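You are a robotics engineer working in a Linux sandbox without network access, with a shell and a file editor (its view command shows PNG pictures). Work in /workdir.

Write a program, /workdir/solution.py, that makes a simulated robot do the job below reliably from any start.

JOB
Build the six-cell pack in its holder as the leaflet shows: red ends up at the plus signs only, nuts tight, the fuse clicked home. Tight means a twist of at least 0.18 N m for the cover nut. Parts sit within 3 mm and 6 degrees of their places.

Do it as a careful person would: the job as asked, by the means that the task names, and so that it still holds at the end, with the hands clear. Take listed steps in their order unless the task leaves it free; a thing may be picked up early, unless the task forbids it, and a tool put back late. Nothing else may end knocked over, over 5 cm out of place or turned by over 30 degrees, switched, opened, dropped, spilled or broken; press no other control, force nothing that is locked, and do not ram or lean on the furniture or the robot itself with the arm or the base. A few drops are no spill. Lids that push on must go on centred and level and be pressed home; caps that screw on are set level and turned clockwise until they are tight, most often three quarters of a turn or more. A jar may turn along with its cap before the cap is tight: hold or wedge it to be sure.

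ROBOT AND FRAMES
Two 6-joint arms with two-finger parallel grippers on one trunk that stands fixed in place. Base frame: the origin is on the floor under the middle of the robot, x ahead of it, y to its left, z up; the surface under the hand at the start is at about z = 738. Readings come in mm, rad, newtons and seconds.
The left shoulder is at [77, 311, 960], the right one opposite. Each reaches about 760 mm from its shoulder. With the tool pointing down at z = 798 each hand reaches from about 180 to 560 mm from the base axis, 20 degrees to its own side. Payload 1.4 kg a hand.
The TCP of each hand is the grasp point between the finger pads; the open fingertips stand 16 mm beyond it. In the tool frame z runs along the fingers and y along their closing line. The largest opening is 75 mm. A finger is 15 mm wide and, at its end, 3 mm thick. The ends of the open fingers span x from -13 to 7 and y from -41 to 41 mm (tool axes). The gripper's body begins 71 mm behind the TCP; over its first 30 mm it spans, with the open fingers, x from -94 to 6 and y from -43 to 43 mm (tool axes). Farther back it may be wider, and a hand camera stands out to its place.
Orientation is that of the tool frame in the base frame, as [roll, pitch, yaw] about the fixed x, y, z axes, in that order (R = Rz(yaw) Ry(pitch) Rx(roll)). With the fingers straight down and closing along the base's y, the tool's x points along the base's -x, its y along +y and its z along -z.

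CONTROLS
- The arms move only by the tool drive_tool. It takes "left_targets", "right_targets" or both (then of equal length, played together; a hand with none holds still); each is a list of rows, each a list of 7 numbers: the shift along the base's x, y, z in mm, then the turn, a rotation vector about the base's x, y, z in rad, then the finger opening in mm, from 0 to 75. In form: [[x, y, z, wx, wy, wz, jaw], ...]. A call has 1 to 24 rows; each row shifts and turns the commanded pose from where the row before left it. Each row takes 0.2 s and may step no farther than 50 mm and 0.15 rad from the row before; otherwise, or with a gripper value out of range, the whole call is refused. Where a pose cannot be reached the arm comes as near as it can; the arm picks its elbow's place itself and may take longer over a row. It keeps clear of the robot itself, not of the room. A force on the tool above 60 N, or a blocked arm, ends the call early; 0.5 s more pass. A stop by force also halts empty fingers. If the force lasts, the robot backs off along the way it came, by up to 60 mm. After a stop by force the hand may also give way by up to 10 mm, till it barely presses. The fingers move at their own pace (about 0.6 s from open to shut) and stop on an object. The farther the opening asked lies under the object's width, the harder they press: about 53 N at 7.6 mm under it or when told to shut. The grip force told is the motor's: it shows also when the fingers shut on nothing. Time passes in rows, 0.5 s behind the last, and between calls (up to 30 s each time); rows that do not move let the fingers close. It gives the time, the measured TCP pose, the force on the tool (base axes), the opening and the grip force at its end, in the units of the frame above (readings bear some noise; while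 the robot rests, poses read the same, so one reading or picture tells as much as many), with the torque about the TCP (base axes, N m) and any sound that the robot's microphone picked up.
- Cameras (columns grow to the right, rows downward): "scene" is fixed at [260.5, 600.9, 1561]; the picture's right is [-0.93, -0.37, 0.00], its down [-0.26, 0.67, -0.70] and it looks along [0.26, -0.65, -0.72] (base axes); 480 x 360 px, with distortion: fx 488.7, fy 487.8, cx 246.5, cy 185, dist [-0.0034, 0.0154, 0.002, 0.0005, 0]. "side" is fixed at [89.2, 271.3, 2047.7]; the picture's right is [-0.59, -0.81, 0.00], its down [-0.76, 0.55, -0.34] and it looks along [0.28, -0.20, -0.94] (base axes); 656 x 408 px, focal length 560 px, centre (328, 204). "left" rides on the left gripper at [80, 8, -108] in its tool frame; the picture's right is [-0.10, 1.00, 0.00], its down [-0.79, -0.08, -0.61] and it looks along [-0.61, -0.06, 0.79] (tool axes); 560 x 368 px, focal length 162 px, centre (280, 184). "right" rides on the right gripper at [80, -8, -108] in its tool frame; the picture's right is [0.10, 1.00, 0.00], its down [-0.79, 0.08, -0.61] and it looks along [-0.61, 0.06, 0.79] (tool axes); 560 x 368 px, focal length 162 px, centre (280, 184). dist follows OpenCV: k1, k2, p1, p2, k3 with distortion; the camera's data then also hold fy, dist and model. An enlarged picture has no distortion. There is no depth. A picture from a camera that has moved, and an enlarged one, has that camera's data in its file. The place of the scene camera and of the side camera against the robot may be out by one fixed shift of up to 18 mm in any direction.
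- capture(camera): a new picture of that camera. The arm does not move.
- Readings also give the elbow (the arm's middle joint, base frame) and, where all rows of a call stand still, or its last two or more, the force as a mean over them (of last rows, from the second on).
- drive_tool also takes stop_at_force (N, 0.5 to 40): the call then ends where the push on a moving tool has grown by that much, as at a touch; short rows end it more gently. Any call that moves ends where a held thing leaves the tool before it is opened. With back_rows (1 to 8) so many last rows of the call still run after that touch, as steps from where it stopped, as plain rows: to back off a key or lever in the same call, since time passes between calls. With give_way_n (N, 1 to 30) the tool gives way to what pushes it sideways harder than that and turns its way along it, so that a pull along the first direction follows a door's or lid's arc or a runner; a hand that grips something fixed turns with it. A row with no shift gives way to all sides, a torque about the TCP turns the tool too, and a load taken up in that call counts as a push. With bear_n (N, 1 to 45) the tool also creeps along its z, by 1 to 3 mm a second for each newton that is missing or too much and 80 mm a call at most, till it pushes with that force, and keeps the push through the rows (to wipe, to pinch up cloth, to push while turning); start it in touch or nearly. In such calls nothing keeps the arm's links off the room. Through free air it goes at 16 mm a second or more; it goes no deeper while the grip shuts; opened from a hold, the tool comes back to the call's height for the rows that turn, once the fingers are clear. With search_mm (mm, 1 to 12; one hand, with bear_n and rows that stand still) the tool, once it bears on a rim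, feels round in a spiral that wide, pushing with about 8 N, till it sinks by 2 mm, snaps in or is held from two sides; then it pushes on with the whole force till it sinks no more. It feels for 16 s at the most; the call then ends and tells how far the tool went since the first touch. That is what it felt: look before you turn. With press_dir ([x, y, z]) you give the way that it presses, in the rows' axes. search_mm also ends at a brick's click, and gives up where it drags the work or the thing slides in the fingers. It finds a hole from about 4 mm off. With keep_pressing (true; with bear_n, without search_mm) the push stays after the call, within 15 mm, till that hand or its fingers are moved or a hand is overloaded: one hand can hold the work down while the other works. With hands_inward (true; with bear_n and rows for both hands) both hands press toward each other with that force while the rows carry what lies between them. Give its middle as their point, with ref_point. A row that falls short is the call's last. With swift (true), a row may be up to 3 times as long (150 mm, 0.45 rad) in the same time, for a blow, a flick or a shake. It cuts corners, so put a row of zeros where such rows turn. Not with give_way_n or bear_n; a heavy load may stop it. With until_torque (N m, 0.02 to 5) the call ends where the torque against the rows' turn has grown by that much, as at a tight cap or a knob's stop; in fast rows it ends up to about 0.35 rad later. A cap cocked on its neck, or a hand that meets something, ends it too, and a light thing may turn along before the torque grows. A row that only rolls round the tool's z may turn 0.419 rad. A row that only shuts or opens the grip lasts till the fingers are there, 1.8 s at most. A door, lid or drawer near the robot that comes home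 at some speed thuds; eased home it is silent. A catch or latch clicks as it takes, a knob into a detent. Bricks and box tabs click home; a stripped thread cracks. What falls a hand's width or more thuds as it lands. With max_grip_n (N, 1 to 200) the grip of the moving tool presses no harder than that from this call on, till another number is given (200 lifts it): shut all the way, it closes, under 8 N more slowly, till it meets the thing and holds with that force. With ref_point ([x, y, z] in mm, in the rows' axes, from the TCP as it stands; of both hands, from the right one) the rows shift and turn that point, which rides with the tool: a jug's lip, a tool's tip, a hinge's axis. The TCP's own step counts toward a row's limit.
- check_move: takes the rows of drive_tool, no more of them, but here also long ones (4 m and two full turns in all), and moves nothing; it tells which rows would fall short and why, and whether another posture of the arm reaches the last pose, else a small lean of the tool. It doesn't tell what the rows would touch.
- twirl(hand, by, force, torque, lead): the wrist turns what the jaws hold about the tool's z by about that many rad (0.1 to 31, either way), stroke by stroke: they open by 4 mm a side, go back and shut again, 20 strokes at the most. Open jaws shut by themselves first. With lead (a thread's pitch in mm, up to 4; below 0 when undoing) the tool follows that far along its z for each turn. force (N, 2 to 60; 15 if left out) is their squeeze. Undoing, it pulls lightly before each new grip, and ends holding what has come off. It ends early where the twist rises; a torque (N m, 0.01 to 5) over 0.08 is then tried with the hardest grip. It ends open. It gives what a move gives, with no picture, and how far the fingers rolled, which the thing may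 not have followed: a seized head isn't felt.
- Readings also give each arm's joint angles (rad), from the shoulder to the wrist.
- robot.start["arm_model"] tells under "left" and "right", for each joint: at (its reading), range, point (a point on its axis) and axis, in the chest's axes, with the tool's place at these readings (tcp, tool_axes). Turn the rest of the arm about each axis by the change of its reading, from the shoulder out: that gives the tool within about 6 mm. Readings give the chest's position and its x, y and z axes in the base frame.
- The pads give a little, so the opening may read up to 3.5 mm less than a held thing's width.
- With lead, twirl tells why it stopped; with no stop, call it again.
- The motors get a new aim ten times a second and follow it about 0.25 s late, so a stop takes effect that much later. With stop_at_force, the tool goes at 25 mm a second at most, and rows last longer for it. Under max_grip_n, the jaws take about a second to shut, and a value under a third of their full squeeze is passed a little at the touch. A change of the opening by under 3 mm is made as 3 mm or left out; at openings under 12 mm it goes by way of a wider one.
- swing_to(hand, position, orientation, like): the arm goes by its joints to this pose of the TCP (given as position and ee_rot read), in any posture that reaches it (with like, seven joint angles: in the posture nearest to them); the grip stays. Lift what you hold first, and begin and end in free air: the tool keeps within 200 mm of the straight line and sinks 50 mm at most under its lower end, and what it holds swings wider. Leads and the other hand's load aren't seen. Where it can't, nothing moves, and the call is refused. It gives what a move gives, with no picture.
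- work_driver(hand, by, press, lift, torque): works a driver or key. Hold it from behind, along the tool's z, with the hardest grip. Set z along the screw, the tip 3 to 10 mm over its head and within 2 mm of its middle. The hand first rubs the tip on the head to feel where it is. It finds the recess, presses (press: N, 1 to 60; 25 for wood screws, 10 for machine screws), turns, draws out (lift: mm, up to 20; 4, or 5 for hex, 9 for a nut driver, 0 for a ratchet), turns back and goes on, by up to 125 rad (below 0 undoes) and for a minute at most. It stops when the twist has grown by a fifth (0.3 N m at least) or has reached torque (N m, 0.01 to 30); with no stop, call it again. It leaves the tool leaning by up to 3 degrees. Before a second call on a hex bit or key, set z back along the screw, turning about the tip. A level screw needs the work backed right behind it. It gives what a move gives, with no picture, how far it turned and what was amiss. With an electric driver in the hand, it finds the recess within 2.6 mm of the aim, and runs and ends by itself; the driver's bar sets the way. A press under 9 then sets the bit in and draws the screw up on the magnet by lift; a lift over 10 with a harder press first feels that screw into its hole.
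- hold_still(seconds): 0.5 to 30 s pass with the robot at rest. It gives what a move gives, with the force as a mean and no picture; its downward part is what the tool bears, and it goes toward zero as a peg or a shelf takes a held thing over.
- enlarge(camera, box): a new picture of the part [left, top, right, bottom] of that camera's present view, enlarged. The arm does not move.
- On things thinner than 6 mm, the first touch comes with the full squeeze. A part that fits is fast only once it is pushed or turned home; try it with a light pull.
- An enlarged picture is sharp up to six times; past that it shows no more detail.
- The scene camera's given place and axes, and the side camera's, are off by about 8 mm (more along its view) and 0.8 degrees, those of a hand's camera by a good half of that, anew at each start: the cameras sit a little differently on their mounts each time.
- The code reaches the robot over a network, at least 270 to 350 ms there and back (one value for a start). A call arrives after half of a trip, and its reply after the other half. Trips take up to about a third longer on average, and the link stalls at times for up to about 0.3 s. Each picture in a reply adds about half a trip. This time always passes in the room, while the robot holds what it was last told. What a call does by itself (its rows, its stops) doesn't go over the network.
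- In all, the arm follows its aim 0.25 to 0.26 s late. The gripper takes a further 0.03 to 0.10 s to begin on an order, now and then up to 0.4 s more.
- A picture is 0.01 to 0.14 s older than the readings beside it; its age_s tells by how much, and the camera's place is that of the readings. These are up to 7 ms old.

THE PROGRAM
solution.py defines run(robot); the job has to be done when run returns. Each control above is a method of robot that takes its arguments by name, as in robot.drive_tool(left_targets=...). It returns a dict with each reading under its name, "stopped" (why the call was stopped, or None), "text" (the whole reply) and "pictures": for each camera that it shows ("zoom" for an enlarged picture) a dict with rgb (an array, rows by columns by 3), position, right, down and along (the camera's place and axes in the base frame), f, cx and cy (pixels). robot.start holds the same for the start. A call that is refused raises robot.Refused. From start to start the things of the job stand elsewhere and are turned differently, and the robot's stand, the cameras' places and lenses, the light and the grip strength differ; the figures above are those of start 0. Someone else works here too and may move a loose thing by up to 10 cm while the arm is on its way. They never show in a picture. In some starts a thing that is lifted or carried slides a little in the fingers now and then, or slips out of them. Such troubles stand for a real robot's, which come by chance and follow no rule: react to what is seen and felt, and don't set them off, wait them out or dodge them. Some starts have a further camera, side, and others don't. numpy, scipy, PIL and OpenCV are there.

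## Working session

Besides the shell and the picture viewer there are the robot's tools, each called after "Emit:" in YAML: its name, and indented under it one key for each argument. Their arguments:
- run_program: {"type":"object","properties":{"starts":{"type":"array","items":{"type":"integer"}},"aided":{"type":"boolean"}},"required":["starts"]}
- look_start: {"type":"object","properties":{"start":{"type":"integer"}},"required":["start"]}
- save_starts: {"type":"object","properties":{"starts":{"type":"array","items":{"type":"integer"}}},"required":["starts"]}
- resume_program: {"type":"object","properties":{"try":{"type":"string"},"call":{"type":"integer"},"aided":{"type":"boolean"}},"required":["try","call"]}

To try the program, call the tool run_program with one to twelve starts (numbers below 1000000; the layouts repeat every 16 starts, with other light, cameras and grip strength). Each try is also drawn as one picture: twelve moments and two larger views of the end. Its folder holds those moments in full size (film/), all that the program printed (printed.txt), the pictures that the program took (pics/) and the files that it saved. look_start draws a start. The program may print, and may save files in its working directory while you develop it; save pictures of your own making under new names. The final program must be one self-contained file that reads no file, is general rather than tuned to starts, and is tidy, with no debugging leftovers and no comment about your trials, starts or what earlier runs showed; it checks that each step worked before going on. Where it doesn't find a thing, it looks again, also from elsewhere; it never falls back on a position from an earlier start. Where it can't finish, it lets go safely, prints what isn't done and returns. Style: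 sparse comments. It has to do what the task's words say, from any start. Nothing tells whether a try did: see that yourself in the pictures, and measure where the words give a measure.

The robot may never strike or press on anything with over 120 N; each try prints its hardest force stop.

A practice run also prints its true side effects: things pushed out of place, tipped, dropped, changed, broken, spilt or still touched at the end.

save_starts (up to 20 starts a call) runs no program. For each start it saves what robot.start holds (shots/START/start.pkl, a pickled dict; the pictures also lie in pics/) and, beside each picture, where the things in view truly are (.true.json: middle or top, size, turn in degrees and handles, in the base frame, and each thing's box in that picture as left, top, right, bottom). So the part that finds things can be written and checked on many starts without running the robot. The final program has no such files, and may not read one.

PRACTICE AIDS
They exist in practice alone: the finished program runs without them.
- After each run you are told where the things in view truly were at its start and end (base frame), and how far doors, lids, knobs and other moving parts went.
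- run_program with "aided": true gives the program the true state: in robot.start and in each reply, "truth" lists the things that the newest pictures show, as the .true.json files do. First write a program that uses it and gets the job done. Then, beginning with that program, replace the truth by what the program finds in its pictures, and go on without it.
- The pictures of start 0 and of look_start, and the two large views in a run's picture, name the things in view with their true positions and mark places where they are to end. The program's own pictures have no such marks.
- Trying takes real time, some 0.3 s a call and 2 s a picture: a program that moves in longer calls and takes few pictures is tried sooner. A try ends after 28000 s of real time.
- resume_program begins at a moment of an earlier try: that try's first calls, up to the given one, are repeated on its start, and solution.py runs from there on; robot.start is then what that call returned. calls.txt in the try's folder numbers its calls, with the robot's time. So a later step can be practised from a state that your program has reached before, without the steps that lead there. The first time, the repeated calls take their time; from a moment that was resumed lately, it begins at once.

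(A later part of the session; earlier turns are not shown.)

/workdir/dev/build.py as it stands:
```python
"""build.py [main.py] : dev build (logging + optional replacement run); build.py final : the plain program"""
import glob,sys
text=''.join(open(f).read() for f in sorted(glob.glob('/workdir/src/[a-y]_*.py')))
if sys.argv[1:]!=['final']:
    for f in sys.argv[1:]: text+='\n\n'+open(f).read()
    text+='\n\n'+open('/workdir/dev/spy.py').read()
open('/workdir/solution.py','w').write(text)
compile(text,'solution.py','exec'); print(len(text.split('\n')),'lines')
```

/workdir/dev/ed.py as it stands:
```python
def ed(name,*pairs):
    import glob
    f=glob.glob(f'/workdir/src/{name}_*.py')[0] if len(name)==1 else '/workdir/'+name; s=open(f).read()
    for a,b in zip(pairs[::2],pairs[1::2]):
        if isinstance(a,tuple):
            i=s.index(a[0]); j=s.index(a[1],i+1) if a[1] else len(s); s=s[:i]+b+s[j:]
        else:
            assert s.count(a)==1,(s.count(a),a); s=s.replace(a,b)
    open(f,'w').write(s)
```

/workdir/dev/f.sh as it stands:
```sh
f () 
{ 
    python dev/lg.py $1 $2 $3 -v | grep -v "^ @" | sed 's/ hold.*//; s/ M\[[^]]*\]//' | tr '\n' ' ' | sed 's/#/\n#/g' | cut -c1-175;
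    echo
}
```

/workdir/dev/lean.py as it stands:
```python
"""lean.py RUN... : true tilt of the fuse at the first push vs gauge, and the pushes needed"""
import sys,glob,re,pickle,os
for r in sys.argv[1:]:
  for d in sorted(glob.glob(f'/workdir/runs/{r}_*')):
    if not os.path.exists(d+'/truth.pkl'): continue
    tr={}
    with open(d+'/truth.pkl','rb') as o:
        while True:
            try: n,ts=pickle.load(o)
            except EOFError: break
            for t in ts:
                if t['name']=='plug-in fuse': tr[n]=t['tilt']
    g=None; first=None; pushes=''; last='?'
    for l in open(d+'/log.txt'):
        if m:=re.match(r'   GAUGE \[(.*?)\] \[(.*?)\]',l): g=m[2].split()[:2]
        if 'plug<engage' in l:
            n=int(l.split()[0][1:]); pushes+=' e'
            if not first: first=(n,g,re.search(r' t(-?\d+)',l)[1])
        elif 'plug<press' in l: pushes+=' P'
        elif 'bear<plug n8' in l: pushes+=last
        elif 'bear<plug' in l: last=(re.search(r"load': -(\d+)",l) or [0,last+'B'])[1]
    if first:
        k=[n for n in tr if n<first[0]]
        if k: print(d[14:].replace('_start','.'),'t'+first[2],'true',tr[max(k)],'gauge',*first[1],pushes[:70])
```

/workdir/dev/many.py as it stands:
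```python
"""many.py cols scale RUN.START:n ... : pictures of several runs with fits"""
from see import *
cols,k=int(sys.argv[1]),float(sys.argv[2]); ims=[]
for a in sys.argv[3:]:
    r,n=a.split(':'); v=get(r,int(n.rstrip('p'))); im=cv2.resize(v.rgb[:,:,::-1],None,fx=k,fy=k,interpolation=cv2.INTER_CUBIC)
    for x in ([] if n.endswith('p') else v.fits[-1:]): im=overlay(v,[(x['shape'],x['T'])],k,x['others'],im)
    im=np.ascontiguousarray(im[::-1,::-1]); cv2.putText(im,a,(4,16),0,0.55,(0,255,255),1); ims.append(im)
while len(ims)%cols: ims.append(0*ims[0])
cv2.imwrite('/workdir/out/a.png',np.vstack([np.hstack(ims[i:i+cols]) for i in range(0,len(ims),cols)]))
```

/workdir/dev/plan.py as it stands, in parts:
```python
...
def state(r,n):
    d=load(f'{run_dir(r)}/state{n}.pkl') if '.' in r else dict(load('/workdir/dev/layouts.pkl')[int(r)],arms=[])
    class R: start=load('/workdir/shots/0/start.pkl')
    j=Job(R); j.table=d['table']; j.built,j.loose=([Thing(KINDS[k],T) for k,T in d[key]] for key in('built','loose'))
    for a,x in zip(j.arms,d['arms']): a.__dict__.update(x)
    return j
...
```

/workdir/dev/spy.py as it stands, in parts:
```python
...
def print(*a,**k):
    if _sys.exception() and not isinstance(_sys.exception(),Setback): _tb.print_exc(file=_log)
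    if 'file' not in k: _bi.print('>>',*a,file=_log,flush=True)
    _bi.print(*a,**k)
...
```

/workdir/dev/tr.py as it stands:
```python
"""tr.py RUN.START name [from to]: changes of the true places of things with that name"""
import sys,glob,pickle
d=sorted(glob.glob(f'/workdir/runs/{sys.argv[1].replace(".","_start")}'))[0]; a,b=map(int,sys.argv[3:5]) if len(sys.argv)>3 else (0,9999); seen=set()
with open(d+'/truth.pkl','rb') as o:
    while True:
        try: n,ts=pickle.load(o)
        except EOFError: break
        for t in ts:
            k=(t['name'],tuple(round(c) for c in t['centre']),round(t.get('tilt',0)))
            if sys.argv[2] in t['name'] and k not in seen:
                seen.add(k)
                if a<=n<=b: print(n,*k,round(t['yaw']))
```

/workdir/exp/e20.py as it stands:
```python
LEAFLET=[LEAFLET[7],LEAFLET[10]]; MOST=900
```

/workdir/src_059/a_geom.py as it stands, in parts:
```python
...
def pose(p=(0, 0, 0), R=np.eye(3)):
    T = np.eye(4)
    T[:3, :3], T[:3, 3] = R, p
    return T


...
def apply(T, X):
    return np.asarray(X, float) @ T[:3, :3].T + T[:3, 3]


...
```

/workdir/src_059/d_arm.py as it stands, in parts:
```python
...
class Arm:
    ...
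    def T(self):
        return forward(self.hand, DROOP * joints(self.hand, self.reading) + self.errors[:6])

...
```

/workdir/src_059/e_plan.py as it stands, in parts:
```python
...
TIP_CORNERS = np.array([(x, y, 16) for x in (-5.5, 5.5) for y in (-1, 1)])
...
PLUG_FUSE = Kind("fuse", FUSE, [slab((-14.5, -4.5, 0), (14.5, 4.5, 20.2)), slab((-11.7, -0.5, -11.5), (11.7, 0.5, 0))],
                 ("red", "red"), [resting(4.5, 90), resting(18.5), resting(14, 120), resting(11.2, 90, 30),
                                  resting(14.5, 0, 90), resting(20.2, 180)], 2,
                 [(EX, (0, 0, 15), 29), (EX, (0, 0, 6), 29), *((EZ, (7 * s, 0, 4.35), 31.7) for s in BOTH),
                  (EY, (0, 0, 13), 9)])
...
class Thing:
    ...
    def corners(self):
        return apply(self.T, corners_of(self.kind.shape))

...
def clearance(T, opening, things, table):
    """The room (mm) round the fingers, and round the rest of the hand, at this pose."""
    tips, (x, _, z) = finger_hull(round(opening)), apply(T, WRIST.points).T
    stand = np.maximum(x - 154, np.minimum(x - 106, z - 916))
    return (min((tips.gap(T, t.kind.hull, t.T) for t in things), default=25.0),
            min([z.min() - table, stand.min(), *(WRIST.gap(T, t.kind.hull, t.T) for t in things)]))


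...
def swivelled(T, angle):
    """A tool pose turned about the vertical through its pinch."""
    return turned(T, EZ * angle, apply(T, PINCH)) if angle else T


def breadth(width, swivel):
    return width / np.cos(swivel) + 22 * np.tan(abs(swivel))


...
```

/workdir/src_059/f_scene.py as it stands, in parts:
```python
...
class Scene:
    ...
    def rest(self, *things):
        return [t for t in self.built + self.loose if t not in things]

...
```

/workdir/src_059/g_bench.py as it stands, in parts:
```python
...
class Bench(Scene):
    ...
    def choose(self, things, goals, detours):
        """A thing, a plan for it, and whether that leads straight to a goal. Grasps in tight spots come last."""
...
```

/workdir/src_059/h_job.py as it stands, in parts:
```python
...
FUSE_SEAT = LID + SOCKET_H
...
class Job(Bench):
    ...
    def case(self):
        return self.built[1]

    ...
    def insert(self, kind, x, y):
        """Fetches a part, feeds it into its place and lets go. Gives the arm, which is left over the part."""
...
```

```bash
cd /workdir && python dev/lg.py 059.205 94 103 -v | grep "@"; python dev/lg.py 059.234 123 131 -v | grep "@"; grep -A16 -m1 SURVEY runs/059_start205/log.txt | grep -E "holder|fuse|SURV"; grep -A16 -m1 SURVEY runs/059_start234/log.txt | grep -E "holder|fuse|SURV"; cd dev; python many.py 2 1.3 059.205:97 059.205:102 059.234:126 059.234:130
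```

```text
 @94 rise<finish COVER s0.95 n375 [514.1 77 772.8] [0.2 0.2 94.6] moved[0.7 0.6 -0.1] 0.2s
 @97 sight<pick FUSE s0.71 n161 [449.2 84.2 738.6] [67.1 -18.2 49.9] moved[1 -1 -0] 0.1s
 @97 sight<pick FUSE s0.74 n173 [448.3 84.5 740.1] [73.2 -18.1 49.6] moved[0.1 -0.7 1.5] 0.1s
 @102 sight<pick FUSE s0.79 n173 [447.6 86.2 741.6] [73.2 -18.5 50.1] moved[-0.7 1.7 1.5] 0.1s
 @102 sight<pick FUSE s0.79 n173 [447.6 86.2 741.6] [73.2 -18.5 50.1] moved[-0.7 1.7 1.5] 0.1s
 @123 rise<finish COVER s0.97 n506 [522.1 73.5 786.4] [-0.1 -0 -91.6] moved[-0.1 0.3 -0.2] 0.2s
 @126 sight<pick FUSE s0.56 n102 [445.4 74.7 754.4] [79.6 15.3 142.8] moved[-3.9 1.6 1.8] 0.1s
 @126 sight<pick FUSE s0.62 n119 [447.1 73 755.5] [78.4 13.7 144.3] moved[-2.2 -0.1 2.9] 0.1s
 @130 sight<pick FUSE s0.65 n64 [447.2 73.3 755.2] [78.5 13.1 143.9] moved[0.2 0.3 -0.3] 0.1s
 @130 sight<pick FUSE s0.65 n64 [447.2 73.3 755.2] [78.5 13.1 143.9] moved[0.2 0.3 -0.3] 0.1s
SURVEY 6.7s table 733.2 
      holder [513.2  79.  741.8] [  0.    0.  -85.2] 
      fuse block [422.2 193.8 730.7] [ 0.  -0.1 95.1] 
      fuse [448.1  85.2 738.6] [ 72.9 -18.9  50.4] 
SURVEY 8.3s table 747.4 
      holder [522.6  73.1 756. ] [  0.    0.  -91.5] 
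      fuse block [445.5 198.2 744.8] [-0.   0.2 88.5] 
      fuse [449.3  73.1 752.6] [ 80.1  14.6 142.9] 
```

View /workdir/out/a.png

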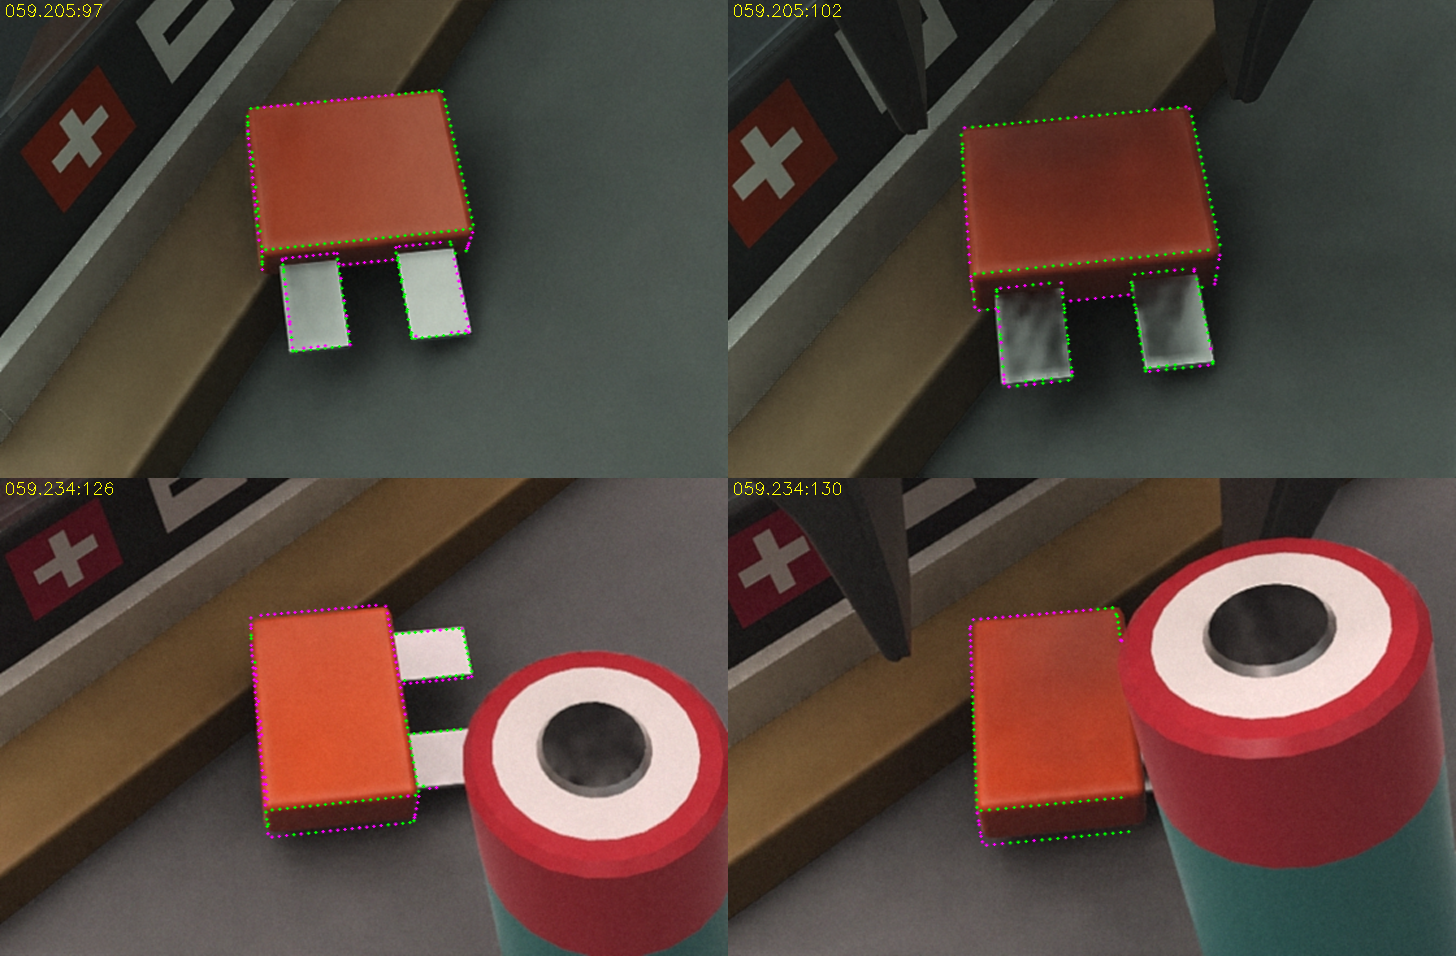

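```bash
cd /workdir && cat dev/plan.py | head -30 && python - <<'E'
import sys; sys.path.insert(0,'dev')
from ed import ed
ed('g','''        room, _ = clearance(plan.start @ G, wide + 7, self.rest(thing), self.table)
        thing.T, arm.jaw = plan.start, min(75.0, wide + np.clip(room + 4, 5, 20))
''','''        room, wider = (clearance(plan.start @ G, wide + spare, self.rest(thing), self.table)[0] for spare in (7, 15))
        thing.T, arm.jaw = plan.start, min(75.0, wide + np.clip(room + 4, 15 if wider > room - 1 else 5, 20))
''')
E
cat > /tmp/p.py <<'E'
import sys; sys.path.insert(0,'/workdir/dev')
from plan import *
for r in '059.205 059.234 059.221 059.291 058.1005 058.275 058.285 058.301 058.317'.split():
    j=state(r,1); kind=PLUG_FUSE
    things=[t for t in j.loose if t.kind is kind]
    thing,plan,direct=j.choose(things,[j.case.T@pose((0,0,FUSE_SEAT))@S for S in kind.turns],True)
    wide=breadth(plan.width,plan.swivel); T=swivelled(plan.start@plan.grasp,plan.swivel)
    print(r,plan.width,[round(clearance(T,wide+s,j.rest(thing),j.table)[0],1) for s in (5,7,11,15,20)],'tip',round(apply(T,TIP_CORNERS*(1,wide/2+7.5+3,1))[:,2].min()-thing.corners[:,2].min(),1))
E
python /tmp/p.py
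```

```text
"""plan.py RUN.START step... : dry run of the planner on a saved state"""
from see import *
KINDS={k.name:k for k in list(globals().values()) if isinstance(k,Kind)}
def showtool(T): return f"{np.round(T[:3,3]).astype(int)} y{np.degrees(heading(np.cross(T[:3,1],EZ))):.0f} t{np.degrees(np.arctan2(-T[2,0],-T[2,2])):.0f}"
def sp(p): return p and f"{p.arm.hand} {p.ease:.2f} w{p.width}{' RELAY'*bool(p.then)} sw{np.degrees(p.swivel):.0f} x{apply(p.grasp,PINCH)[0]:.0f} {showtool(p.start@p.grasp)} -> {showtool(p.goal@p.grasp)}"
def state(r,n):
    d=load(f'{run_dir(r)}/state{n}.pkl') if '.' in r else dict(load('/workdir/dev/layouts.pkl')[int(r)],arms=[])
    class R: start=load('/workdir/shots/0/start.pkl')
    j=Job(R); j.table=d['table']; j.built,j.loose=([Thing(KINDS[k],T) for k,T in d[key]] for key in('built','loose'))
    for a,x in zip(j.arms,d['arms']): a.__dict__.update(x)
    return j
def dry(j,n,quiet=False):
    kind,(x,y,z)=LEAFLET[n]; got=[]
    def pick(t,p): got.append(t); quiet or print('  ',n,t.kind.name,sp(p)); p.arm.held=t; p.arm.hold=inv(p.grasp)
    def down(a,T): a.held.T=T
    j.pick,j.set_down,j.travel=pick,down,lambda *a:0
    p=j.fetch(kind,[j.case.T@pose((x,y,FUSE_SEAT if kind is PLUG_FUSE else WAYS[kind].stop))@S for S in kind.turns]); t=got[-1]; j.loose.remove(t); j.built.append(t); t.T=j.case.T@pose((x,y,z)); return p,len(got)
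if __name__=='__main__':
    for n in map(int,sys.argv[2:]): t=time.time(); dry(state(sys.argv[1],n),n); print(f'{time.time()-t:.1f}s')
059.205 29 [np.float64(0.2), np.float64(0.5), np.float64(1.2), np.float64(1.8), np.float64(0.9)] tip -0.5
059.234 31.7 [np.float64(3.2), np.float64(2.7), np.float64(2.5), np.float64(1.3), np.float64(0.8)] tip 0.2
059.221 31.7 [np.float64(0.4), np.float64(0.5), np.float64(0.5), np.float64(0.5), np.float64(0.5)] tip -1.0
059.291 31.7 [np.float64(2.0), np.float64(2.0), np.float64(2.1), np.float64(2.2), np.float64(0.8)] tip -0.0
058.1005 29 [np.float64(0.7), np.float64(1.0), np.float64(1.7), np.float64(2.2), np.float64(0.8)] tip -0.5
058.275 31.7 [np.float64(1.4), np.float64(1.5), np.float64(1.8), np.float64(2.0), np.float64(2.4)] tip 0.0
058.285 31.7 [np.float64(0.7), np.float64(1.0), np.float64(1.5), np.float64(2.1), np.float64(2.8)] tip -0.2
058.301 31.7 [np.float64(1.8), np.float64(2.1), np.float64(2.6), np.float64(3.2), np.float64(3.9)] tip -0.3
058.317 29 [np.float64(0.3), np.float64(0.6), np.float64(1.3), np.float64(0.6), np.float64(-0.8)] tip -0.5
```

```bash
cd /workdir && python dev/lg.py 059.57 158 175 -v | cut -c1-150; python dev/tr.py 059.57 "pack cover" 150 200
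```

```text
== 059_start57
 @158 find<anchor HOLDER s0.89 n487 [538.7 -151.2 749] [-0.3 -0.1 -96.4] moved[0 -0 -0] 0.0s
 @158 find<anchor CASE s0.90 n325 [538.1 -151.5 749.1] [-0.3 -0.1 -96.4] moved[0.1 -0 0] 0.0s
 @158 read<feed COVER s0.88 n455 [537.7 -153.2 787.5] [-1 -0.9 -96.9] moved[1 -1.4 -2] 0.0s
 @159 find<anchor HOLDER s0.88 n42 [536 -148.9 746.7] [0.1 0.2 -96.5] moved[-0.1 -0 0.4] 0.0s
 @159 find<anchor CASE s0.95 n78 [535.5 -149.5 746.7] [0.1 0.2 -96.5] moved[0.1 -0.3 -0] 0.0s
 @159 read<feed COVER s0.80 n198 [534.7 -151.3 788.2] [-0.4 1.8 -97] moved[-0 0 -0] 0.0s
 GAUGE [0.7 -1.4 39.6] [-0.6 -0.3 0.1] hold [59.8 -0.3 40] [-179.5 59.3 0.5]
#160 r feed<insert n3 [533.6 -157.2 843.9] y83 t61 miss[2.2 -1.6 6.2] F[-4 0 1] M[-0.03 -0.05 -0.03] w9.6/58 
 @161 find<anchor HOLDER s0.90 n494 [538.7 -151.2 749] [-0.3 -0.1 -96.4] moved[0.1 0 -0] 0.0s
 @161 find<anchor CASE s0.83 n296 [538.2 -151.4 749.1] [-0.3 -0.1 -96.6] moved[0 0.1 0] 0.0s
 @161 read<feed COVER s0.86 n448 [538.9 -151.4 780] [-0.4 -0.4 -96.9] moved[0.9 0.1 -0.3] 0.0s
 @162 find<anchor HOLDER s0.91 n51 [535.9 -149.2 746.6] [0.1 0.2 -96.6] moved[-0.1 -0 -0] 0.0s
 @162 find<anchor CASE s0.89 n99 [535.6 -149.8 746.6] [0 0.2 -96.7] moved[0.1 -0.4 -0] 0.0s
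 @162 read<feed COVER s0.80 n192 [536 -150.1 780.2] [0.1 2.1 -97.1] moved[0 0 -0.1] 0.0s
 GAUGE [-0.8 -0.1 31.7] [-0 0.2 0] hold [59.9 -0.3 40.1] [-179.6 59.4 0.4]
#163 r insert<step n1 [533.6 -157.2 843.9] y83 t61 miss[2 -1.2 6.4] F[-1 0 1] M[0.05 0.01 0.01] w9.6/58 
#164 r let_go<insert grip 20 F[0 0 0] M[-0.02 0 0] w19.8/0
#165 r let_go<insert n4 [533.6 -157.2 888.9] y83 t61 miss[-0.7 -1.2 0.6] F[2 -1 -2] M[0.05 -0.08 0.03] w19.8/0 
 @166 find<anchor HOLDER s0.00 n0 [537.1 -151.3 747.3] [0 0 -96.5] moved[0 0 0] 0.0s
 @166 find<anchor CASE s0.79 n55 [535.9 -148.6 754.4] [0.1 -0.3 -96.6] moved[-0.8 3 7.1] 0.1s
 @166 find<anchor HOLDER s0.35 n6 [534.1 -148 753.5] [0.1 -0.3 -96.5] moved[-2.2 0.2 -1] 0.0s
 @166 find<anchor CASE s0.79 n26 [535.5 -148.5 754.5] [0.1 -0.3 -96.5] moved[-0.4 0 0.1] 0.0s
 @167 rise<finish COVER s0.41 n138 [536.1 -148.3 787.5] [-0.2 0.8 -96] moved[0.6 0.1 2.3] 0.1s
>> cover: the cover is not in its place
#169 l cross<park n27 [250 400 950] y10 t-0 miss[5.9 4.5 -1.2] F[-1 -1 0] M[0 0 0.02] w75.0/0 
#171 r cross<park n27 [250 -400 950] y-10 t-0 miss[0.4 -2.1 2.2] F[2 0 0] M[0.07 -0.03 0.03] w19.8/0 
#172 r cross<travel n21 [537.9 -151.5 896.2] y0 t15 miss[-0.2 -2.3 4.7] F[-8 -3 -1] M[0.02 0 0.03] w19.8/0 
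 @173 find<anchor HOLDER s0.98 n243 [543.3 -150.2 748.3] [-0.4 -0 -96.4] moved[6.2 1.1 1] 0.1s
 @173 find<anchor CASE s0.88 n121 [544.3 -151 749.6] [0.8 -0.1 -96.5] moved[7.6 0.6 2.3] 0.1s
 @173 find<anchor HOLDER s0.87 n346 [543.3 -150.2 748.2] [-0.4 0 -96.4] moved[-0 -0 -0.1] 0.0s
 @173 find<anchor CASE s0.79 n264 [542.8 -150.4 748.5] [-0.3 0.1 -96.7] moved[-0.1 0.1 0.2] 0.0s
 @174 rise<recover COVER s0.96 n489 [543.3 -150.4 779.4] [0.1 -0 -97.1] moved[0.3 0 0.3] 0.2s
 RISE cover 0.28
#175 r cross<overlook n16 [300 -230 1060] y10 t20 miss[0.9 -1.8 3.6] F[-2 0 -2] M[-0.01 0.04 -0.03] w19.8/0 
155 pack cover (549, -136, 818) 0 -95
157 pack cover (548, -137, 813) 1 -96
160 pack cover (549, -136, 805) 1 -96
164 pack cover (549, -136, 804) 0 -96
```

```bash
cd /workdir && python - <<'E'
import sys; sys.path.insert(0,'dev')
from ed import ed
ed('g','wider > room - 1 else','wider > room - 2 else')
E
python dev/build.py exp/e20.py
```

```text
1922 lines
```

Emit:
run_program:
  starts: [205,234,1005,333,349,282,307,211]
  aided: true

```text
start 205: the program ran to its end; ended at 416 s after 273 calls; force stops 0; side effects: none; picture: runs/060_start205/film.png
truly, at the start (base frame, mm): round cell middle [388.0, 366.0, 771.0], turned 166.0 degrees; round cell middle [457.0, 349.0, 771.0], turned 166.0 degrees; round cell middle [331.0, 167.0, 765.0], turned -85.0 degrees; round cell middle [527.0, 331.0, 771.0], turned 166.0 degrees; round cell middle [539.0, 232.0, 765.0], turned 9.0 degrees; round cell middle [562.0, 323.0, 771.0], turned 166.0 degrees; contact board middle [469.0, -233.0, 734.0], turned 30.0 degrees; pack cover middle [631.0, 66.0, 764.0], turned 117.0 degrees; cover nut middle [479.0, -97.0, 736.0], turned 63.0 degrees;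 cover nut middle [610.0, -145.0, 736.0], turned -160.0 degrees; plug-in fuse middle [451.0, 86.0, 741.0], turned 50.0 degrees; cell block middle [475.0, 344.0, 743.0], turned -14.0 degrees; fuse block middle [424.0, 200.0, 739.0], turned -85.0 degrees
truly, at the end (base frame, mm): round cell middle [388.0, 366.0, 771.0], turned 166.0 degrees; round cell middle [457.0, 349.0, 771.0], turned 166.0 degrees; round cell middle [331.0, 167.0, 765.0], turned -85.0 degrees; round cell middle [527.0, 331.0, 771.0], turned 166.0 degrees; round cell middle [539.0, 232.0, 765.0], turned 9.0 degrees; round cell middle [562.0, 323.0, 771.0], turned 166.0 degrees; contact board middle [469.0, -233.0, 734.0], turned 30.0 degrees; pack cover middle [515.0, 83.0, 803.0], turned 96.0 degrees; cover nut middle [479.0, -97.0, 736.0], turned 63.0 degrees; cover nut middle [610.0, -145.0, 736.0], turned -160.0 degrees; plug-in fuse middle [515.0, 83.0, 841.0], turned 97.0 degrees; cell block middle [475.0, 344.0, 743.0], turned -14.0 degrees; fuse block middle [424.0, 200.0, 739.0], turned -85.0 degrees
fuse: the fingers missed the fuse
The pack is built.

start 234: the program ran to its end; ended at 483 s after 298 calls; force stops 0; side effects: none; picture: runs/060_start234/film.png
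truly, at the start (base frame, mm): round cell middle [385.0, 91.0, 780.0], turned 112.0 degrees; round cell middle [505.0, 286.0, 786.0], turned 178.0 degrees; round cell middle [319.0, 215.0, 780.0], turned 152.0 degrees; round cell middle [577.0, 284.0, 786.0], turned 178.0 degrees; round cell middle [609.0, 188.0, 780.0], turned -144.0 degrees; round cell middle [613.0, 283.0, 786.0], turned 178.0 degrees; contact board middle [669.0, -171.0, 749.0], turned -114.0 degrees; pack cover middle [656.0, 15.0, 779.0], turned 102.0 degrees; cover nut middle [478.0, -149.0, 751.0], turned 77.0 degrees; cover nut middle [547.0, -251.0, 751.0], turned -80.0 degrees; plug-in fuse middle [445.0, 76.0, 754.0], turned 143.0 degrees; cell block middle [523.0, 286.0, 758.0], turned -2.0 degrees; fuse block middle [440.0, 198.0, 754.0], turned -92.0 degrees
truly, at the end (base frame, mm): round cell middle [385.0, 91.0, 780.0], turned 112.0 degrees; round cell middle [505.0, 286.0, 786.0], turned 178.0 degrees; round cell middle [319.0, 215.0, 780.0], turned 152.0 degrees; round cell middle [577.0, 284.0, 786.0], turned 178.0 degrees; round cell middle [609.0, 188.0, 780.0], turned -144.0 degrees; round cell middle [613.0, 283.0, 786.0], turned 178.0 degrees; contact board middle [669.0, -171.0, 749.0], turned -114.0 degrees; pack cover middle [516.0, 72.0, 818.0], turned -92.0 degrees; cover nut middle [478.0, -149.0, 751.0], turned 77.0 degrees; cover nut middle [547.0, -251.0, 751.0], turned -80.0 degrees; plug-in fuse middle [516.0, 72.0, 856.0], turned 88.0 degrees; fuse block middle [440.0, 198.0, 754.0], turned -92.0 degrees; cell block middle [523.0, 286.0, 758.0], turned -2.0 degrees
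truly, parts that move: flasher power switch turns from -7 (shut) to 7 (open) degrees: -7 at the start, -7 to -7 on the way, -7 at the end
cover: stopped in row 24 (right hand): the held thing left the tool; the commanded pose is now the measured one
cover: the cover is not as it was seen
The pack is built.

start 1005: the program ran to its end; ended at 302 s after 174 calls; force stops 0; side effects: none; picture: runs/060_start1005/film.png
truly, at the start (base frame, mm): round cell middle [388.0, 366.0, 771.0], turned 166.0 degrees; round cell middle [457.0, 349.0, 771.0], turned 166.0 degrees; round cell middle [331.0, 167.0, 765.0], turned -85.0 degrees; round cell middle [527.0, 331.0, 771.0], turned 166.0 degrees; round cell middle [539.0, 232.0, 765.0], turned 9.0 degrees; round cell middle [562.0, 323.0, 771.0], turned 166.0 degrees; contact board middle [469.0, -233.0, 734.0], turned 30.0 degrees; pack cover middle [631.0, 66.0, 764.0], turned 117.0 degrees; cover nut middle [479.0, -97.0, 736.0], turned 63.0 degrees; cover nut middle [610.0, -145.0, 736.0], turned -160.0 degrees; plug-in fuse middle [451.0, 86.0, 741.0], turned 50.0 degrees; cell block middle [475.0, 344.0, 743.0], turned -14.0 degrees; fuse block middle [424.0, 200.0, 739.0], turned -85.0 degrees
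truly, at the end (base frame, mm): round cell middle [388.0, 366.0, 771.0], turned 166.0 degrees; round cell middle [457.0, 349.0, 771.0], turned 166.0 degrees; round cell middle [331.0, 167.0, 765.0], turned -85.0 degrees; round cell middle [527.0, 331.0, 771.0], turned 166.0 degrees; round cell middle [539.0, 232.0, 765.0], turned 9.0 degrees; round cell middle [562.0, 323.0, 771.0], turned 166.0 degrees; contact board middle [469.0, -233.0, 734.0], turned 30.0 degrees; pack cover middle [516.0, 84.0, 803.0], turned 95.0 degrees; cover nut middle [479.0, -97.0, 736.0], turned 63.0 degrees; cover nut middle [610.0, -145.0, 736.0], turned -160.0 degrees; plug-in fuse middle [516.0, 84.0, 841.0], turned 96.0 degrees; cell block middle [475.0, 344.0, 743.0], turned -14.0 degrees; fuse block middle [424.0, 200.0, 739.0], turned -85.0 degrees
The pack is built.

start 333: the program ran to its end; ended at 370 s after 214 calls; force stops 0; side effects: none; picture: runs/060_start333/film.png
truly, at the start (base frame, mm): round cell middle [387.0, 366.0, 771.0], turned 166.0 degrees; round cell middle [457.0, 349.0, 771.0], turned 166.0 degrees; round cell middle [331.0, 167.0, 765.0], turned -85.0 degrees; round cell middle [527.0, 332.0, 771.0], turned 166.0 degrees; round cell middle [539.0, 232.0, 765.0], turned 9.0 degrees; round cell middle [562.0, 323.0, 771.0], turned 166.0 degrees; contact board middle [469.0, -232.0, 734.0], turned 30.0 degrees; pack cover middle [631.0, 66.0, 764.0], turned 117.0 degrees; cover nut middle [479.0, -96.0, 736.0], turned 63.0 degrees; cover nut middle [610.0, -144.0, 736.0], turned -160.0 degrees; plug-in fuse middle [451.0, 87.0, 741.0], turned 50.0 degrees; cell case middle [515.0, 79.0, 787.0], turned -85.0 degrees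; cell block middle [475.0, 344.0, 743.0], turned -14.0 degrees; fuse block middle [424.0, 200.0, 739.0], turned -85.0 degrees
truly, at the end (base frame, mm): round cell middle [387.0, 366.0, 771.0], turned 166.0 degrees; round cell middle [457.0, 349.0, 771.0], turned 166.0 degrees; round cell middle [331.0, 167.0, 765.0], turned -85.0 degrees; round cell middle [527.0, 332.0, 771.0], turned 166.0 degrees; round cell middle [539.0, 232.0, 765.0], turned 9.0 degrees; round cell middle [562.0, 323.0, 771.0], turned 166.0 degrees; contact board middle [469.0, -232.0, 734.0], turned 30.0 degrees; pack cover middle [516.0, 82.0, 803.0], turned 95.0 degrees; cover nut middle [479.0, -96.0, 736.0], turned 63.0 degrees; cover nut middle [610.0, -144.0, 736.0], turned -160.0 degrees; plug-in fuse middle [516.0, 82.0, 841.0], turned 95.0 degrees; cell block middle [475.0, 344.0, 743.0], turned -14.0 degrees; fuse block middle [424.0, 200.0, 739.0], turned -85.0 degrees
fuse: the fingers missed the fuse
The pack is built.

start 349: the program ran to its end; ended at 301 s after 175 calls; force stops 0; side effects: none; picture: runs/060_start349/film.png
truly, at the start (base frame, mm): round cell middle [388.0, 366.0, 771.0], turned 166.0 degrees; round cell middle [457.0, 349.0, 771.0], turned 166.0 degrees; round cell middle [331.0, 167.0, 765.0], turned -85.0 degrees; round cell middle [527.0, 331.0, 771.0], turned 166.0 degrees; round cell middle [539.0, 232.0, 765.0], turned 9.0 degrees; round cell middle [562.0, 323.0, 771.0], turned 166.0 degrees; contact board middle [469.0, -233.0, 734.0], turned 30.0 degrees; pack cover middle [631.0, 66.0, 764.0], turned 117.0 degrees; cover nut middle [479.0, -97.0, 736.0], turned 63.0 degrees; cover nut middle [610.0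, -145.0, 736.0], turned -160.0 degrees; plug-in fuse middle [451.0, 87.0, 741.0], turned 51.0 degrees; cell block middle [475.0, 344.0, 743.0], turned -14.0 degrees; cell case middle [515.0, 78.0, 787.0], turned -85.0 degrees; fuse block middle [424.0, 200.0, 739.0], turned -85.0 degrees
truly, at the end (base frame, mm): round cell middle [388.0, 366.0, 771.0], turned 166.0 degrees; round cell middle [457.0, 349.0, 771.0], turned 166.0 degrees; round cell middle [331.0, 167.0, 765.0], turned -85.0 degrees; round cell middle [527.0, 331.0, 771.0], turned 166.0 degrees; round cell middle [539.0, 232.0, 765.0], turned 9.0 degrees; round cell middle [562.0, 323.0, 771.0], turned 166.0 degrees; contact board middle [469.0, -233.0, 734.0], turned 30.0 degrees; pack cover middle [516.0, 84.0, 803.0], turned 95.0 degrees; cover nut middle [479.0, -97.0, 736.0], turned 63.0 degrees; cover nut middle [610.0, -145.0, 736.0], turned -160.0 degrees; plug-in fuse middle [516.0, 84.0, 841.0], turned 96.0 degrees; cell block middle [475.0, 344.0, 743.0], turned -14.0 degrees; fuse block middle [424.0, 200.0, 739.0], turned -85.0 degrees
The pack is built.

start 282: the program ran to its end; ended at 402 s after 248 calls; force stops 0; side effects: none; picture: runs/060_start282/film.png
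truly, at the start (base frame, mm): round cell middle [385.0, 91.0, 780.0], turned 112.0 degrees; round cell middle [505.0, 286.0, 786.0], turned 178.0 degrees; round cell middle [319.0, 215.0, 780.0], turned 152.0 degrees; round cell middle [577.0, 284.0, 786.0], turned 178.0 degrees; round cell middle [609.0, 188.0, 780.0], turned -144.0 degrees; round cell middle [613.0, 283.0, 786.0], turned 178.0 degrees; contact board middle [669.0, -171.0, 749.0], turned -114.0 degrees; pack cover middle [656.0, 15.0, 779.0], turned 102.0 degrees; cover nut middle [478.0, -148.0, 751.0], turned 77.0 degrees; cover nut middle [547.0, -250.0, 751.0], turned -80.0 degrees; plug-in fuse middle [445.0, 76.0, 754.0], turned 143.0 degrees; fuse block middle [440.0, 198.0, 754.0], turned -92.0 degrees; cell case middle [517.0, 66.0, 802.0], turned -92.0 degrees; cell block middle [523.0, 286.0, 758.0], turned -2.0 degrees
truly, at the end (base frame, mm): round cell middle [385.0, 91.0, 780.0], turned 112.0 degrees; round cell middle [505.0, 286.0, 786.0], turned 178.0 degrees; round cell middle [319.0, 215.0, 780.0], turned 152.0 degrees; round cell middle [577.0, 284.0, 786.0], turned 178.0 degrees; round cell middle [609.0, 188.0, 780.0], turned -144.0 degrees; round cell middle [613.0, 283.0, 786.0], turned 178.0 degrees; contact board middle [669.0, -171.0, 749.0], turned -114.0 degrees; pack cover middle [518.0, 70.0, 818.0], turned -92.0 degrees; cover nut middle [478.0, -148.0, 751.0], turned 77.0 degrees; cover nut middle [547.0, -250.0, 751.0], turned -80.0 degrees; plug-in fuse middle [517.0, 70.0, 856.0], turned 87.0 degrees; fuse block middle [440.0, 198.0, 754.0], turned -92.0 degrees; cell block middle [523.0, 286.0, 758.0], turned -2.0 degrees
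truly, parts that move: flasher power switch turns from -7 (shut) to 7 (open) degrees: -7 at the start, -7 to -7 on the way, -7 at the end
fuse: the fingers missed the fuse
fuse: the fuse is not in the fingers as it was taken
The pack is built.

start 307: the program ran to its end; ended at 287 s after 173 calls; force stops 0; side effects: none; picture: runs/060_start307/film.png
truly, at the start (base frame, mm): round cell middle [414.0, 415.0, 765.0], turned -156.0 degrees; round cell middle [523.0, 264.0, 771.0], turned -180.0 degrees; round cell middle [367.0, 138.0, 765.0], turned 40.0 degrees; round cell middle [595.0, 264.0, 771.0], turned -180.0 degrees; round cell middle [632.0, 341.0, 765.0], turned -129.0 degrees; round cell middle [631.0, 264.0, 771.0], turned -180.0 degrees; contact board middle [315.0, -6.0, 734.0], turned -129.0 degrees; pack cover middle [457.0, -262.0, 763.0], turned 76.0 degrees; cover nut middle [446.0, -33.0, 736.0], turned 126.0 degrees; cover nut middle [481.0, -87.0, 736.0], turned 141.0 degrees; plug-in fuse middle [512.0, 192.0, 739.0], turned -29.0 degrees; fuse block middle [482.0, 190.0, 739.0], turned -96.0 degrees; cell block middle [541.0, 264.0, 743.0], turned 0.0 degrees; cell case middle [529.0, 59.0, 787.0], turned -92.0 degrees
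truly, at the end (base frame, mm): round cell middle [414.0, 415.0, 765.0], turned -156.0 degrees; round cell middle [523.0, 264.0, 771.0], turned -180.0 degrees; round cell middle [367.0, 138.0, 765.0], turned 40.0 degrees; round cell middle [595.0, 264.0, 771.0], turned -180.0 degrees; round cell middle [632.0, 341.0, 765.0], turned -129.0 degrees; round cell middle [631.0, 264.0, 771.0], turned -180.0 degrees; contact board middle [315.0, -6.0, 734.0], turned -129.0 degrees; pack cover middle [530.0, 63.0, 803.0], turned 88.0 degrees; cover nut middle [446.0, -33.0, 736.0], turned 126.0 degrees; cover nut middle [481.0, -87.0, 736.0], turned 141.0 degrees; plug-in fuse middle [530.0, 63.0, 841.0], turned 89.0 degrees; fuse block middle [481.0, 190.0, 739.0], turned -97.0 degrees; cell block middle [541.0, 264.0, 743.0], turned 0.0 degrees
The pack is built.

start 211: the program ran to its end; ended at 288 s after 174 calls; force stops 0; side effects: none; picture: runs/060_start211/film.png
truly, at the start (base frame, mm): round cell middle [415.0, 414.0, 765.0], turned -156.0 degrees; round cell middle [524.0, 263.0, 771.0], turned -180.0 degrees; round cell middle [367.0, 138.0, 765.0], turned 40.0 degrees; round cell middle [596.0, 264.0, 771.0], turned -180.0 degrees; round cell middle [632.0, 341.0, 765.0], turned -129.0 degrees; round cell middle [632.0, 264.0, 771.0], turned -180.0 degrees; contact board middle [315.0, -6.0, 734.0], turned -129.0 degrees; pack cover middle [457.0, -262.0, 763.0], turned 76.0 degrees; cover nut middle [446.0, -33.0, 736.0], turned 126.0 degrees; cover nut middle [481.0, -87.0, 736.0], turned 141.0 degrees; plug-in fuse middle [512.0, 191.0, 739.0], turned -29.0 degrees; fuse block middle [483.0, 190.0, 739.0], turned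 -96.0 degrees; cell block middle [542.0, 264.0, 743.0], turned 0.0 degrees; cell case middle [529.0, 59.0, 787.0], turned -92.0 degrees
truly, at the end (base frame, mm): round cell middle [415.0, 414.0, 765.0], turned -156.0 degrees; round cell middle [524.0, 263.0, 771.0], turned -180.0 degrees; round cell middle [367.0, 138.0, 765.0], turned 40.0 degrees; round cell middle [596.0, 264.0, 771.0], turned -180.0 degrees; round cell middle [632.0, 341.0, 765.0], turned -129.0 degrees; round cell middle [632.0, 264.0, 771.0], turned -180.0 degrees; contact board middle [315.0, -6.0, 734.0], turned -129.0 degrees; pack cover middle [530.0, 64.0, 803.0], turned 88.0 degrees; cover nut middle [446.0, -33.0, 736.0], turned 126.0 degrees; cover nut middle [481.0, -87.0, 736.0], turned 141.0 degrees; plug-in fuse middle [530.0, 64.0, 841.0], turned 87.0 degrees; fuse block middle [478.0, 183.0, 739.0], turned -102.0 degrees; cell block middle [542.0, 264.0, 743.0], turned 0.0 degrees
The pack is built.
```

```bash
cd /workdir && python dev/lean.py 060; python dev/lg.py 060 | cut -c1-160
```

```text
060.1005 t64 true 3 gauge -0.1 0.  e8
060.205 t73 true 0 gauge 1. -0.  e20 P26
060.211 t67 true 1 gauge 0.3 0.  e11
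060.234 t55 true 1 gauge 0. 0.3  e20 P29
060.282 t57 true 0 gauge -0.5 -0.2  e8
060.307 t68 true 0 gauge -0.4 -0.1  e11
060.333 t73 true 1 gauge 0. -0.2  e14
060.349 t67 true 0 gauge -0. 0.2  e17
== 060_start1005
 |0@42 l1.5 |1@100 via l0.9 r1.6
   NOTE 165 heard: snap
   174 >> The pack is built.
 calls 174 real 403.89 cpu 32.67
== 060_start205
 |0@42 l1.5 |1@98 via r0.6
   113 >> fuse: the fingers missed the fuse
 via l1.6 l1.6
   NOTE 266 heard: snap
   273 >> The pack is built.
 calls 273 real 573.86 cpu 46.0
== 060_start211
 |0@42 r2.1 |1@97 via l0.3 l1.6
   NOTE 165 heard: snap
   174 >> The pack is built.
 calls 174 real 400.96 cpu 32.08
== 060_start234
 |0@42 via r0.9
   55 >> cover: stopped in row 24 (right hand): the held thing left the tool; the commanded pose is now the measured one
 l2.1
   86 >> cover: the cover is not as it was seen
 l2.1 |1@182 via l0.9 l1.3
   NOTE 291 heard: snap
   298 >> The pack is built.
 calls 298 real 620.24 cpu 66.03
== 060_start282
 |0@42 via r0.9 l2.1 |1@120 via l0.9
   136 >> fuse: the fingers missed the fuse
 via r0.8
   169 >> fuse: the fuse is not in the fingers as it was taken
 r1.4
   NOTE 239 heard: snap
   248 >> The pack is built.
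 calls 248 real 504.32 cpu 49.21
== 060_start307
 |0@42 r2.1 |1@96 via- via l0.4 l1.6
   NOTE 163 heard: snap
   173 >> The pack is built.
 calls 173 real 391.39 cpu 34.67
== 060_start333
 |0@42 l1.4 |1@97 via r0.6
   112 >> fuse: the fingers missed the fuse
 via r1.1 r1.5
   NOTE 205 heard: snap
   214 >> The pack is built.
 calls 214 real 476.09 cpu 38.88
== 060_start349
 |0@42 l1.5 |1@100 via l0.8 r1.6
   NOTE 166 heard: snap
   175 >> The pack is built.
 calls 175 real 412.36 cpu 38.75
```

```bash
cd /workdir && . dev/f.sh; f 060.205 98 112 | cut -c1-150; python dev/tr.py 060.205 plug 0 116; f 060.333 97 111| cut -c1-150;  python dev/tr.py 060.333 plug 0 116; f 060.282 120 135| cut -c1-150;  python dev/tr.py 060.282 plug 0 172; for r in 205 333 282; do grep -m4 "sight<pick FUSE" runs/060_start$r/log.txt | cut -c1-130; done
```

```text
== 060_start205  RISE cover 0.46 STEP 1 call 98 t=157/126 cpu 23 STOPOVER right ease 0.59 w29 sw12 x2 from [449.5 83.2 753.3] y-39 t22 to [345.5 -297.
#100 l cross<park n25 [250 400 950] y10 t-0 miss[2.3 -1.9 -3.1] F[1 0 0] w19.9/0  
#101 r cross<travel n15 [445.5 74.5 808.1] y-27 t22 miss[0.8 -1.1 5.5] F[2 1 1] w49.5/0  
#103 r pick<fetch n3 [441.2 74.8 781.1] y-27 t21 miss[0.8 -0.9 3.1] F[2 3 -1] w49.5/0  
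#104 r trim<pick n1 [441.2 74.8 781.1] y-27 t21 miss[0.3 0.4 0.9] F[-2 -2 2] w49.5/0  
#106 r pick<fetch n4 [444.4 83 755.6] y-26 t21 miss[1.8 5.6 12] F[-4 -4 5] w49.5/0  
#107 r trim<pick n1 [444.4 83 755.6] y-26 t21 miss[1.7 5.3 10.7] F[-6 -5 9] w49.1/0  
#108 r trim<pick n1 [444.4 83 755.6] y-26 t21 miss[2.5 5.3 10.9] F[-5 -3 6] w49.5/0  
#109 r trim<pick n1 [444.4 83 755.6] y-26 t21 miss[2.9 5.6 11.2] F[-5 -2 8] w49.5/0  
#110 r pick<fetch n1 [444.4 83 752.6] y-26 t21 miss[3.3 5.7 13.5] F[-9 -4 9] w49.5/0  
#111 r pick<fetch grip 0 F[-4 -1 7] w0.0/45 
#112 r let_go<pick grip 12 F[1 1 0] w12.1/0 

1 plug-in fuse (451, 86, 741) 73 50
107 plug-in fuse (450, 87, 741) 75 51
108 plug-in fuse (450, 87, 742) 76 53
109 plug-in fuse (450, 88, 742) 76 53
111 plug-in fuse (452, 97, 741) 73 53
112 plug-in fuse (444, 96, 740) 80 57
113 plug-in fuse (433, 96, 735) 90 56
== 060_start333  RISE cover 0.43 STEP 1 call 97 t=165/131 cpu 23 STOPOVER right ease 0.55 w29 sw12 x2 from [448.9 83.7 753.1] y-39 t22 to [345.5 -297.
#99 l cross<park n25 [250 400 950] y10 t-0 miss[4.2 -1 0.2] F[1 1 -1] w19.9/0  
#100 r cross<travel n18 [444.8 75 807.9] y-27 t22 miss[0.2 -0.9 2.5] F[-2 -3 1] w49.0/0  
#102 r pick<fetch n3 [444 75.6 781.7] y-28 t20 miss[-0.5 0 1.9] F[1 2 0] w49.0/0  
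#103 r trim<pick n1 [444 75.6 781.7] y-28 t20 miss[-0.5 0.3 -0.2] F[-1 0 0] w49.0/0  
#105 r pick<fetch n4 [447.6 82.9 756.8] y-29 t18 miss[1.7 7.3 17] F[-4 -3 5] w48.7/0  
#106 r trim<pick n1 [447.6 82.9 756.8] y-29 t18 miss[3 6.8 16.8] F[-4 -2 6] w48.7/0  
#107 r trim<pick n1 [447.6 82.9 756.8] y-29 t18 miss[3.4 6.8 16.6] F[-5 -2 8] w48.7/0  
#108 r trim<pick n1 [447.6 82.9 756.8] y-29 t18 miss[3.5 6.8 16.5] F[-6 -4 8] w48.7/0  
#109 r pick<fetch n1 [447.6 82.9 753.8] y-29 t18 miss[3.8 7.1 19.3] F[-6 -2 10] w48.7/0  
#110 r pick<fetch grip 0 F[-6 -1 6] w0.0/45 
#111 r let_go<pick grip 12 F[-5 -1 7] w12.0/0 

1 plug-in fuse (451, 87, 741) 73 50
110 plug-in fuse (449, 86, 740) 75 50
112 plug-in fuse (447, 84, 740) 76 51
== 060_start282  RISE cover -0.26 STEP 1 call 120 t=193/156 cpu 27 STOPOVER left ease 0.95 w31.7 sw0 x5 from [442.5 82.1 767.7] y-34 t22 to [286.8 -51
#121 r cross<park n20 [250 -400 950] y-10 t-0 miss[4.3 -1.3 -0.9] F[0 1 0] w75.0/0  
#122 l cross<travel n13 [439.4 77.7 824.3] y-34 t22 miss[6.2 -1.3 9.1] F[4 -3 1] w47.1/0  
#124 l pick<fetch n3 [439.8 76.9 797] y-35 t19 miss[6.5 -0.4 7.8] F[-5 3 1] w47.1/0  
#125 l trim<pick n1 [439.8 76.9 797] y-35 t19 miss[0.7 0.7 1.4] F[1 1 1] w47.1/0  
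#126 l trim<pick n1 [439.8 76.9 797] y-35 t19 miss[-0.8 0.9 -2] F[0 2 1] w47.1/0  
#127 l trim<pick n1 [439.8 76.9 797] y-35 t19 miss[-0.3 0.8 -2] F[-4 3 1] w47.1/0  
#129 l pick<fetch n4 [441.9 80.9 770.8] y-35 t19 miss[0.6 -3.8 11.7] F[0 -2 5] w47.1/0  
#130 l trim<pick n1 [441.9 80.9 770.8] y-35 t19 miss[0.8 -3.3 10.4] F[-7 2 9] w46.9/0  
#131 l trim<pick n1 [441.9 80.9 770.8] y-35 t19 miss[0.7 -2.8 10] F[-7 0 10] w46.9/0  
#132 l trim<pick n1 [441.9 80.9 770.8] y-35 t19 miss[1 -3 9.8] F[-7 -3 12] w46.9/0  
#133 l pick<fetch n1 [441.9 80.9 767.8] y-35 t19 miss[0.9 -3.2 12.7] F[-8 -1 12] w46.9/0  
#134 l pick<fetch grip 0 F[-4 0 9] w0.0/39 
#135 l let_go<pick grip 12 F[-4 1 7] w11.7/0 

1 plug-in fuse (445, 76, 754) 81 143
134 plug-in fuse (446, 76, 754) 83 143
135 plug-in fuse (447, 77, 755) 82 142
136 plug-in fuse (442, 78, 754) 82 146
168 plug-in fuse (438, 62, 767) 86 145
170 plug-in fuse (439, 62, 769) 86 145
171 plug-in fuse (325, -241, 798) 89 179
  @102 sight<pick FUSE s0.76 n169 [446.1  86.9 741.5] [ 74.2 -19.7  50.6] moved[-4.4  0.6  3.1] 0.1s
  @102 sight<pick FUSE s0.75 n169 [445.9  86.9 741.7] [ 74.3 -19.8  50.6] moved[-4.6  0.6  3.2] 0.1s
  @105 sight<pick FUSE s0.62 n142 [445.4  87.6 740.9] [ 74.2 -20.3  51.5] moved[-0.7  0.7 -0.7] 0.1s
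  @105 sight<pick FUSE s0.62 n142 [445.4  87.6 740.9] [ 74.2 -20.3  51.5] moved[-0.7  0.7 -0.7] 0.1s
  @101 sight<pick FUSE s0.77 n176 [449.8  87.4 740.9] [ 73.1 -19.5  50.6] moved[-0.1  0.6  2.7] 0.1s
  @101 sight<pick FUSE s0.81 n186 [448.7  87.5 742. ] [ 74.6 -18.3  49.7] moved[-1.2  0.7  3.8] 0.1s
  @104 sight<pick FUSE s0.75 n180 [447.8  87.3 742. ] [ 76.6 -18.1  49.4] moved[-0.8 -0.2  0. ] 0.1s
  @104 sight<pick FUSE s0.75 n180 [447.8  87.3 742. ] [ 76.6 -18.1  49.4] moved[-0.8 -0.2  0. ] 0.1s
  @123 sight<pick FUSE s0.59 n103 [446.9  74.  755.3] [ 78.7  14.4 142.8] moved[-3.   0.9  1. ] 0.1s
  @123 sight<pick FUSE s0.74 n129 [449.   72.  756.4] [ 82.   13.6 142.8] moved[-0.9 -1.1  2.2] 0.1s
  @128 sight<pick FUSE s0.73 n104 [448.2  71.6 756.9] [ 82.1  13.6 142.9] moved[-0.9 -0.4  0.5] 0.0s
  @128 sight<pick FUSE s0.73 n104 [448.2  71.6 756.9] [ 82.1  13.6 142.9] moved[-0.9 -0.4  0.5] 0.1s
```

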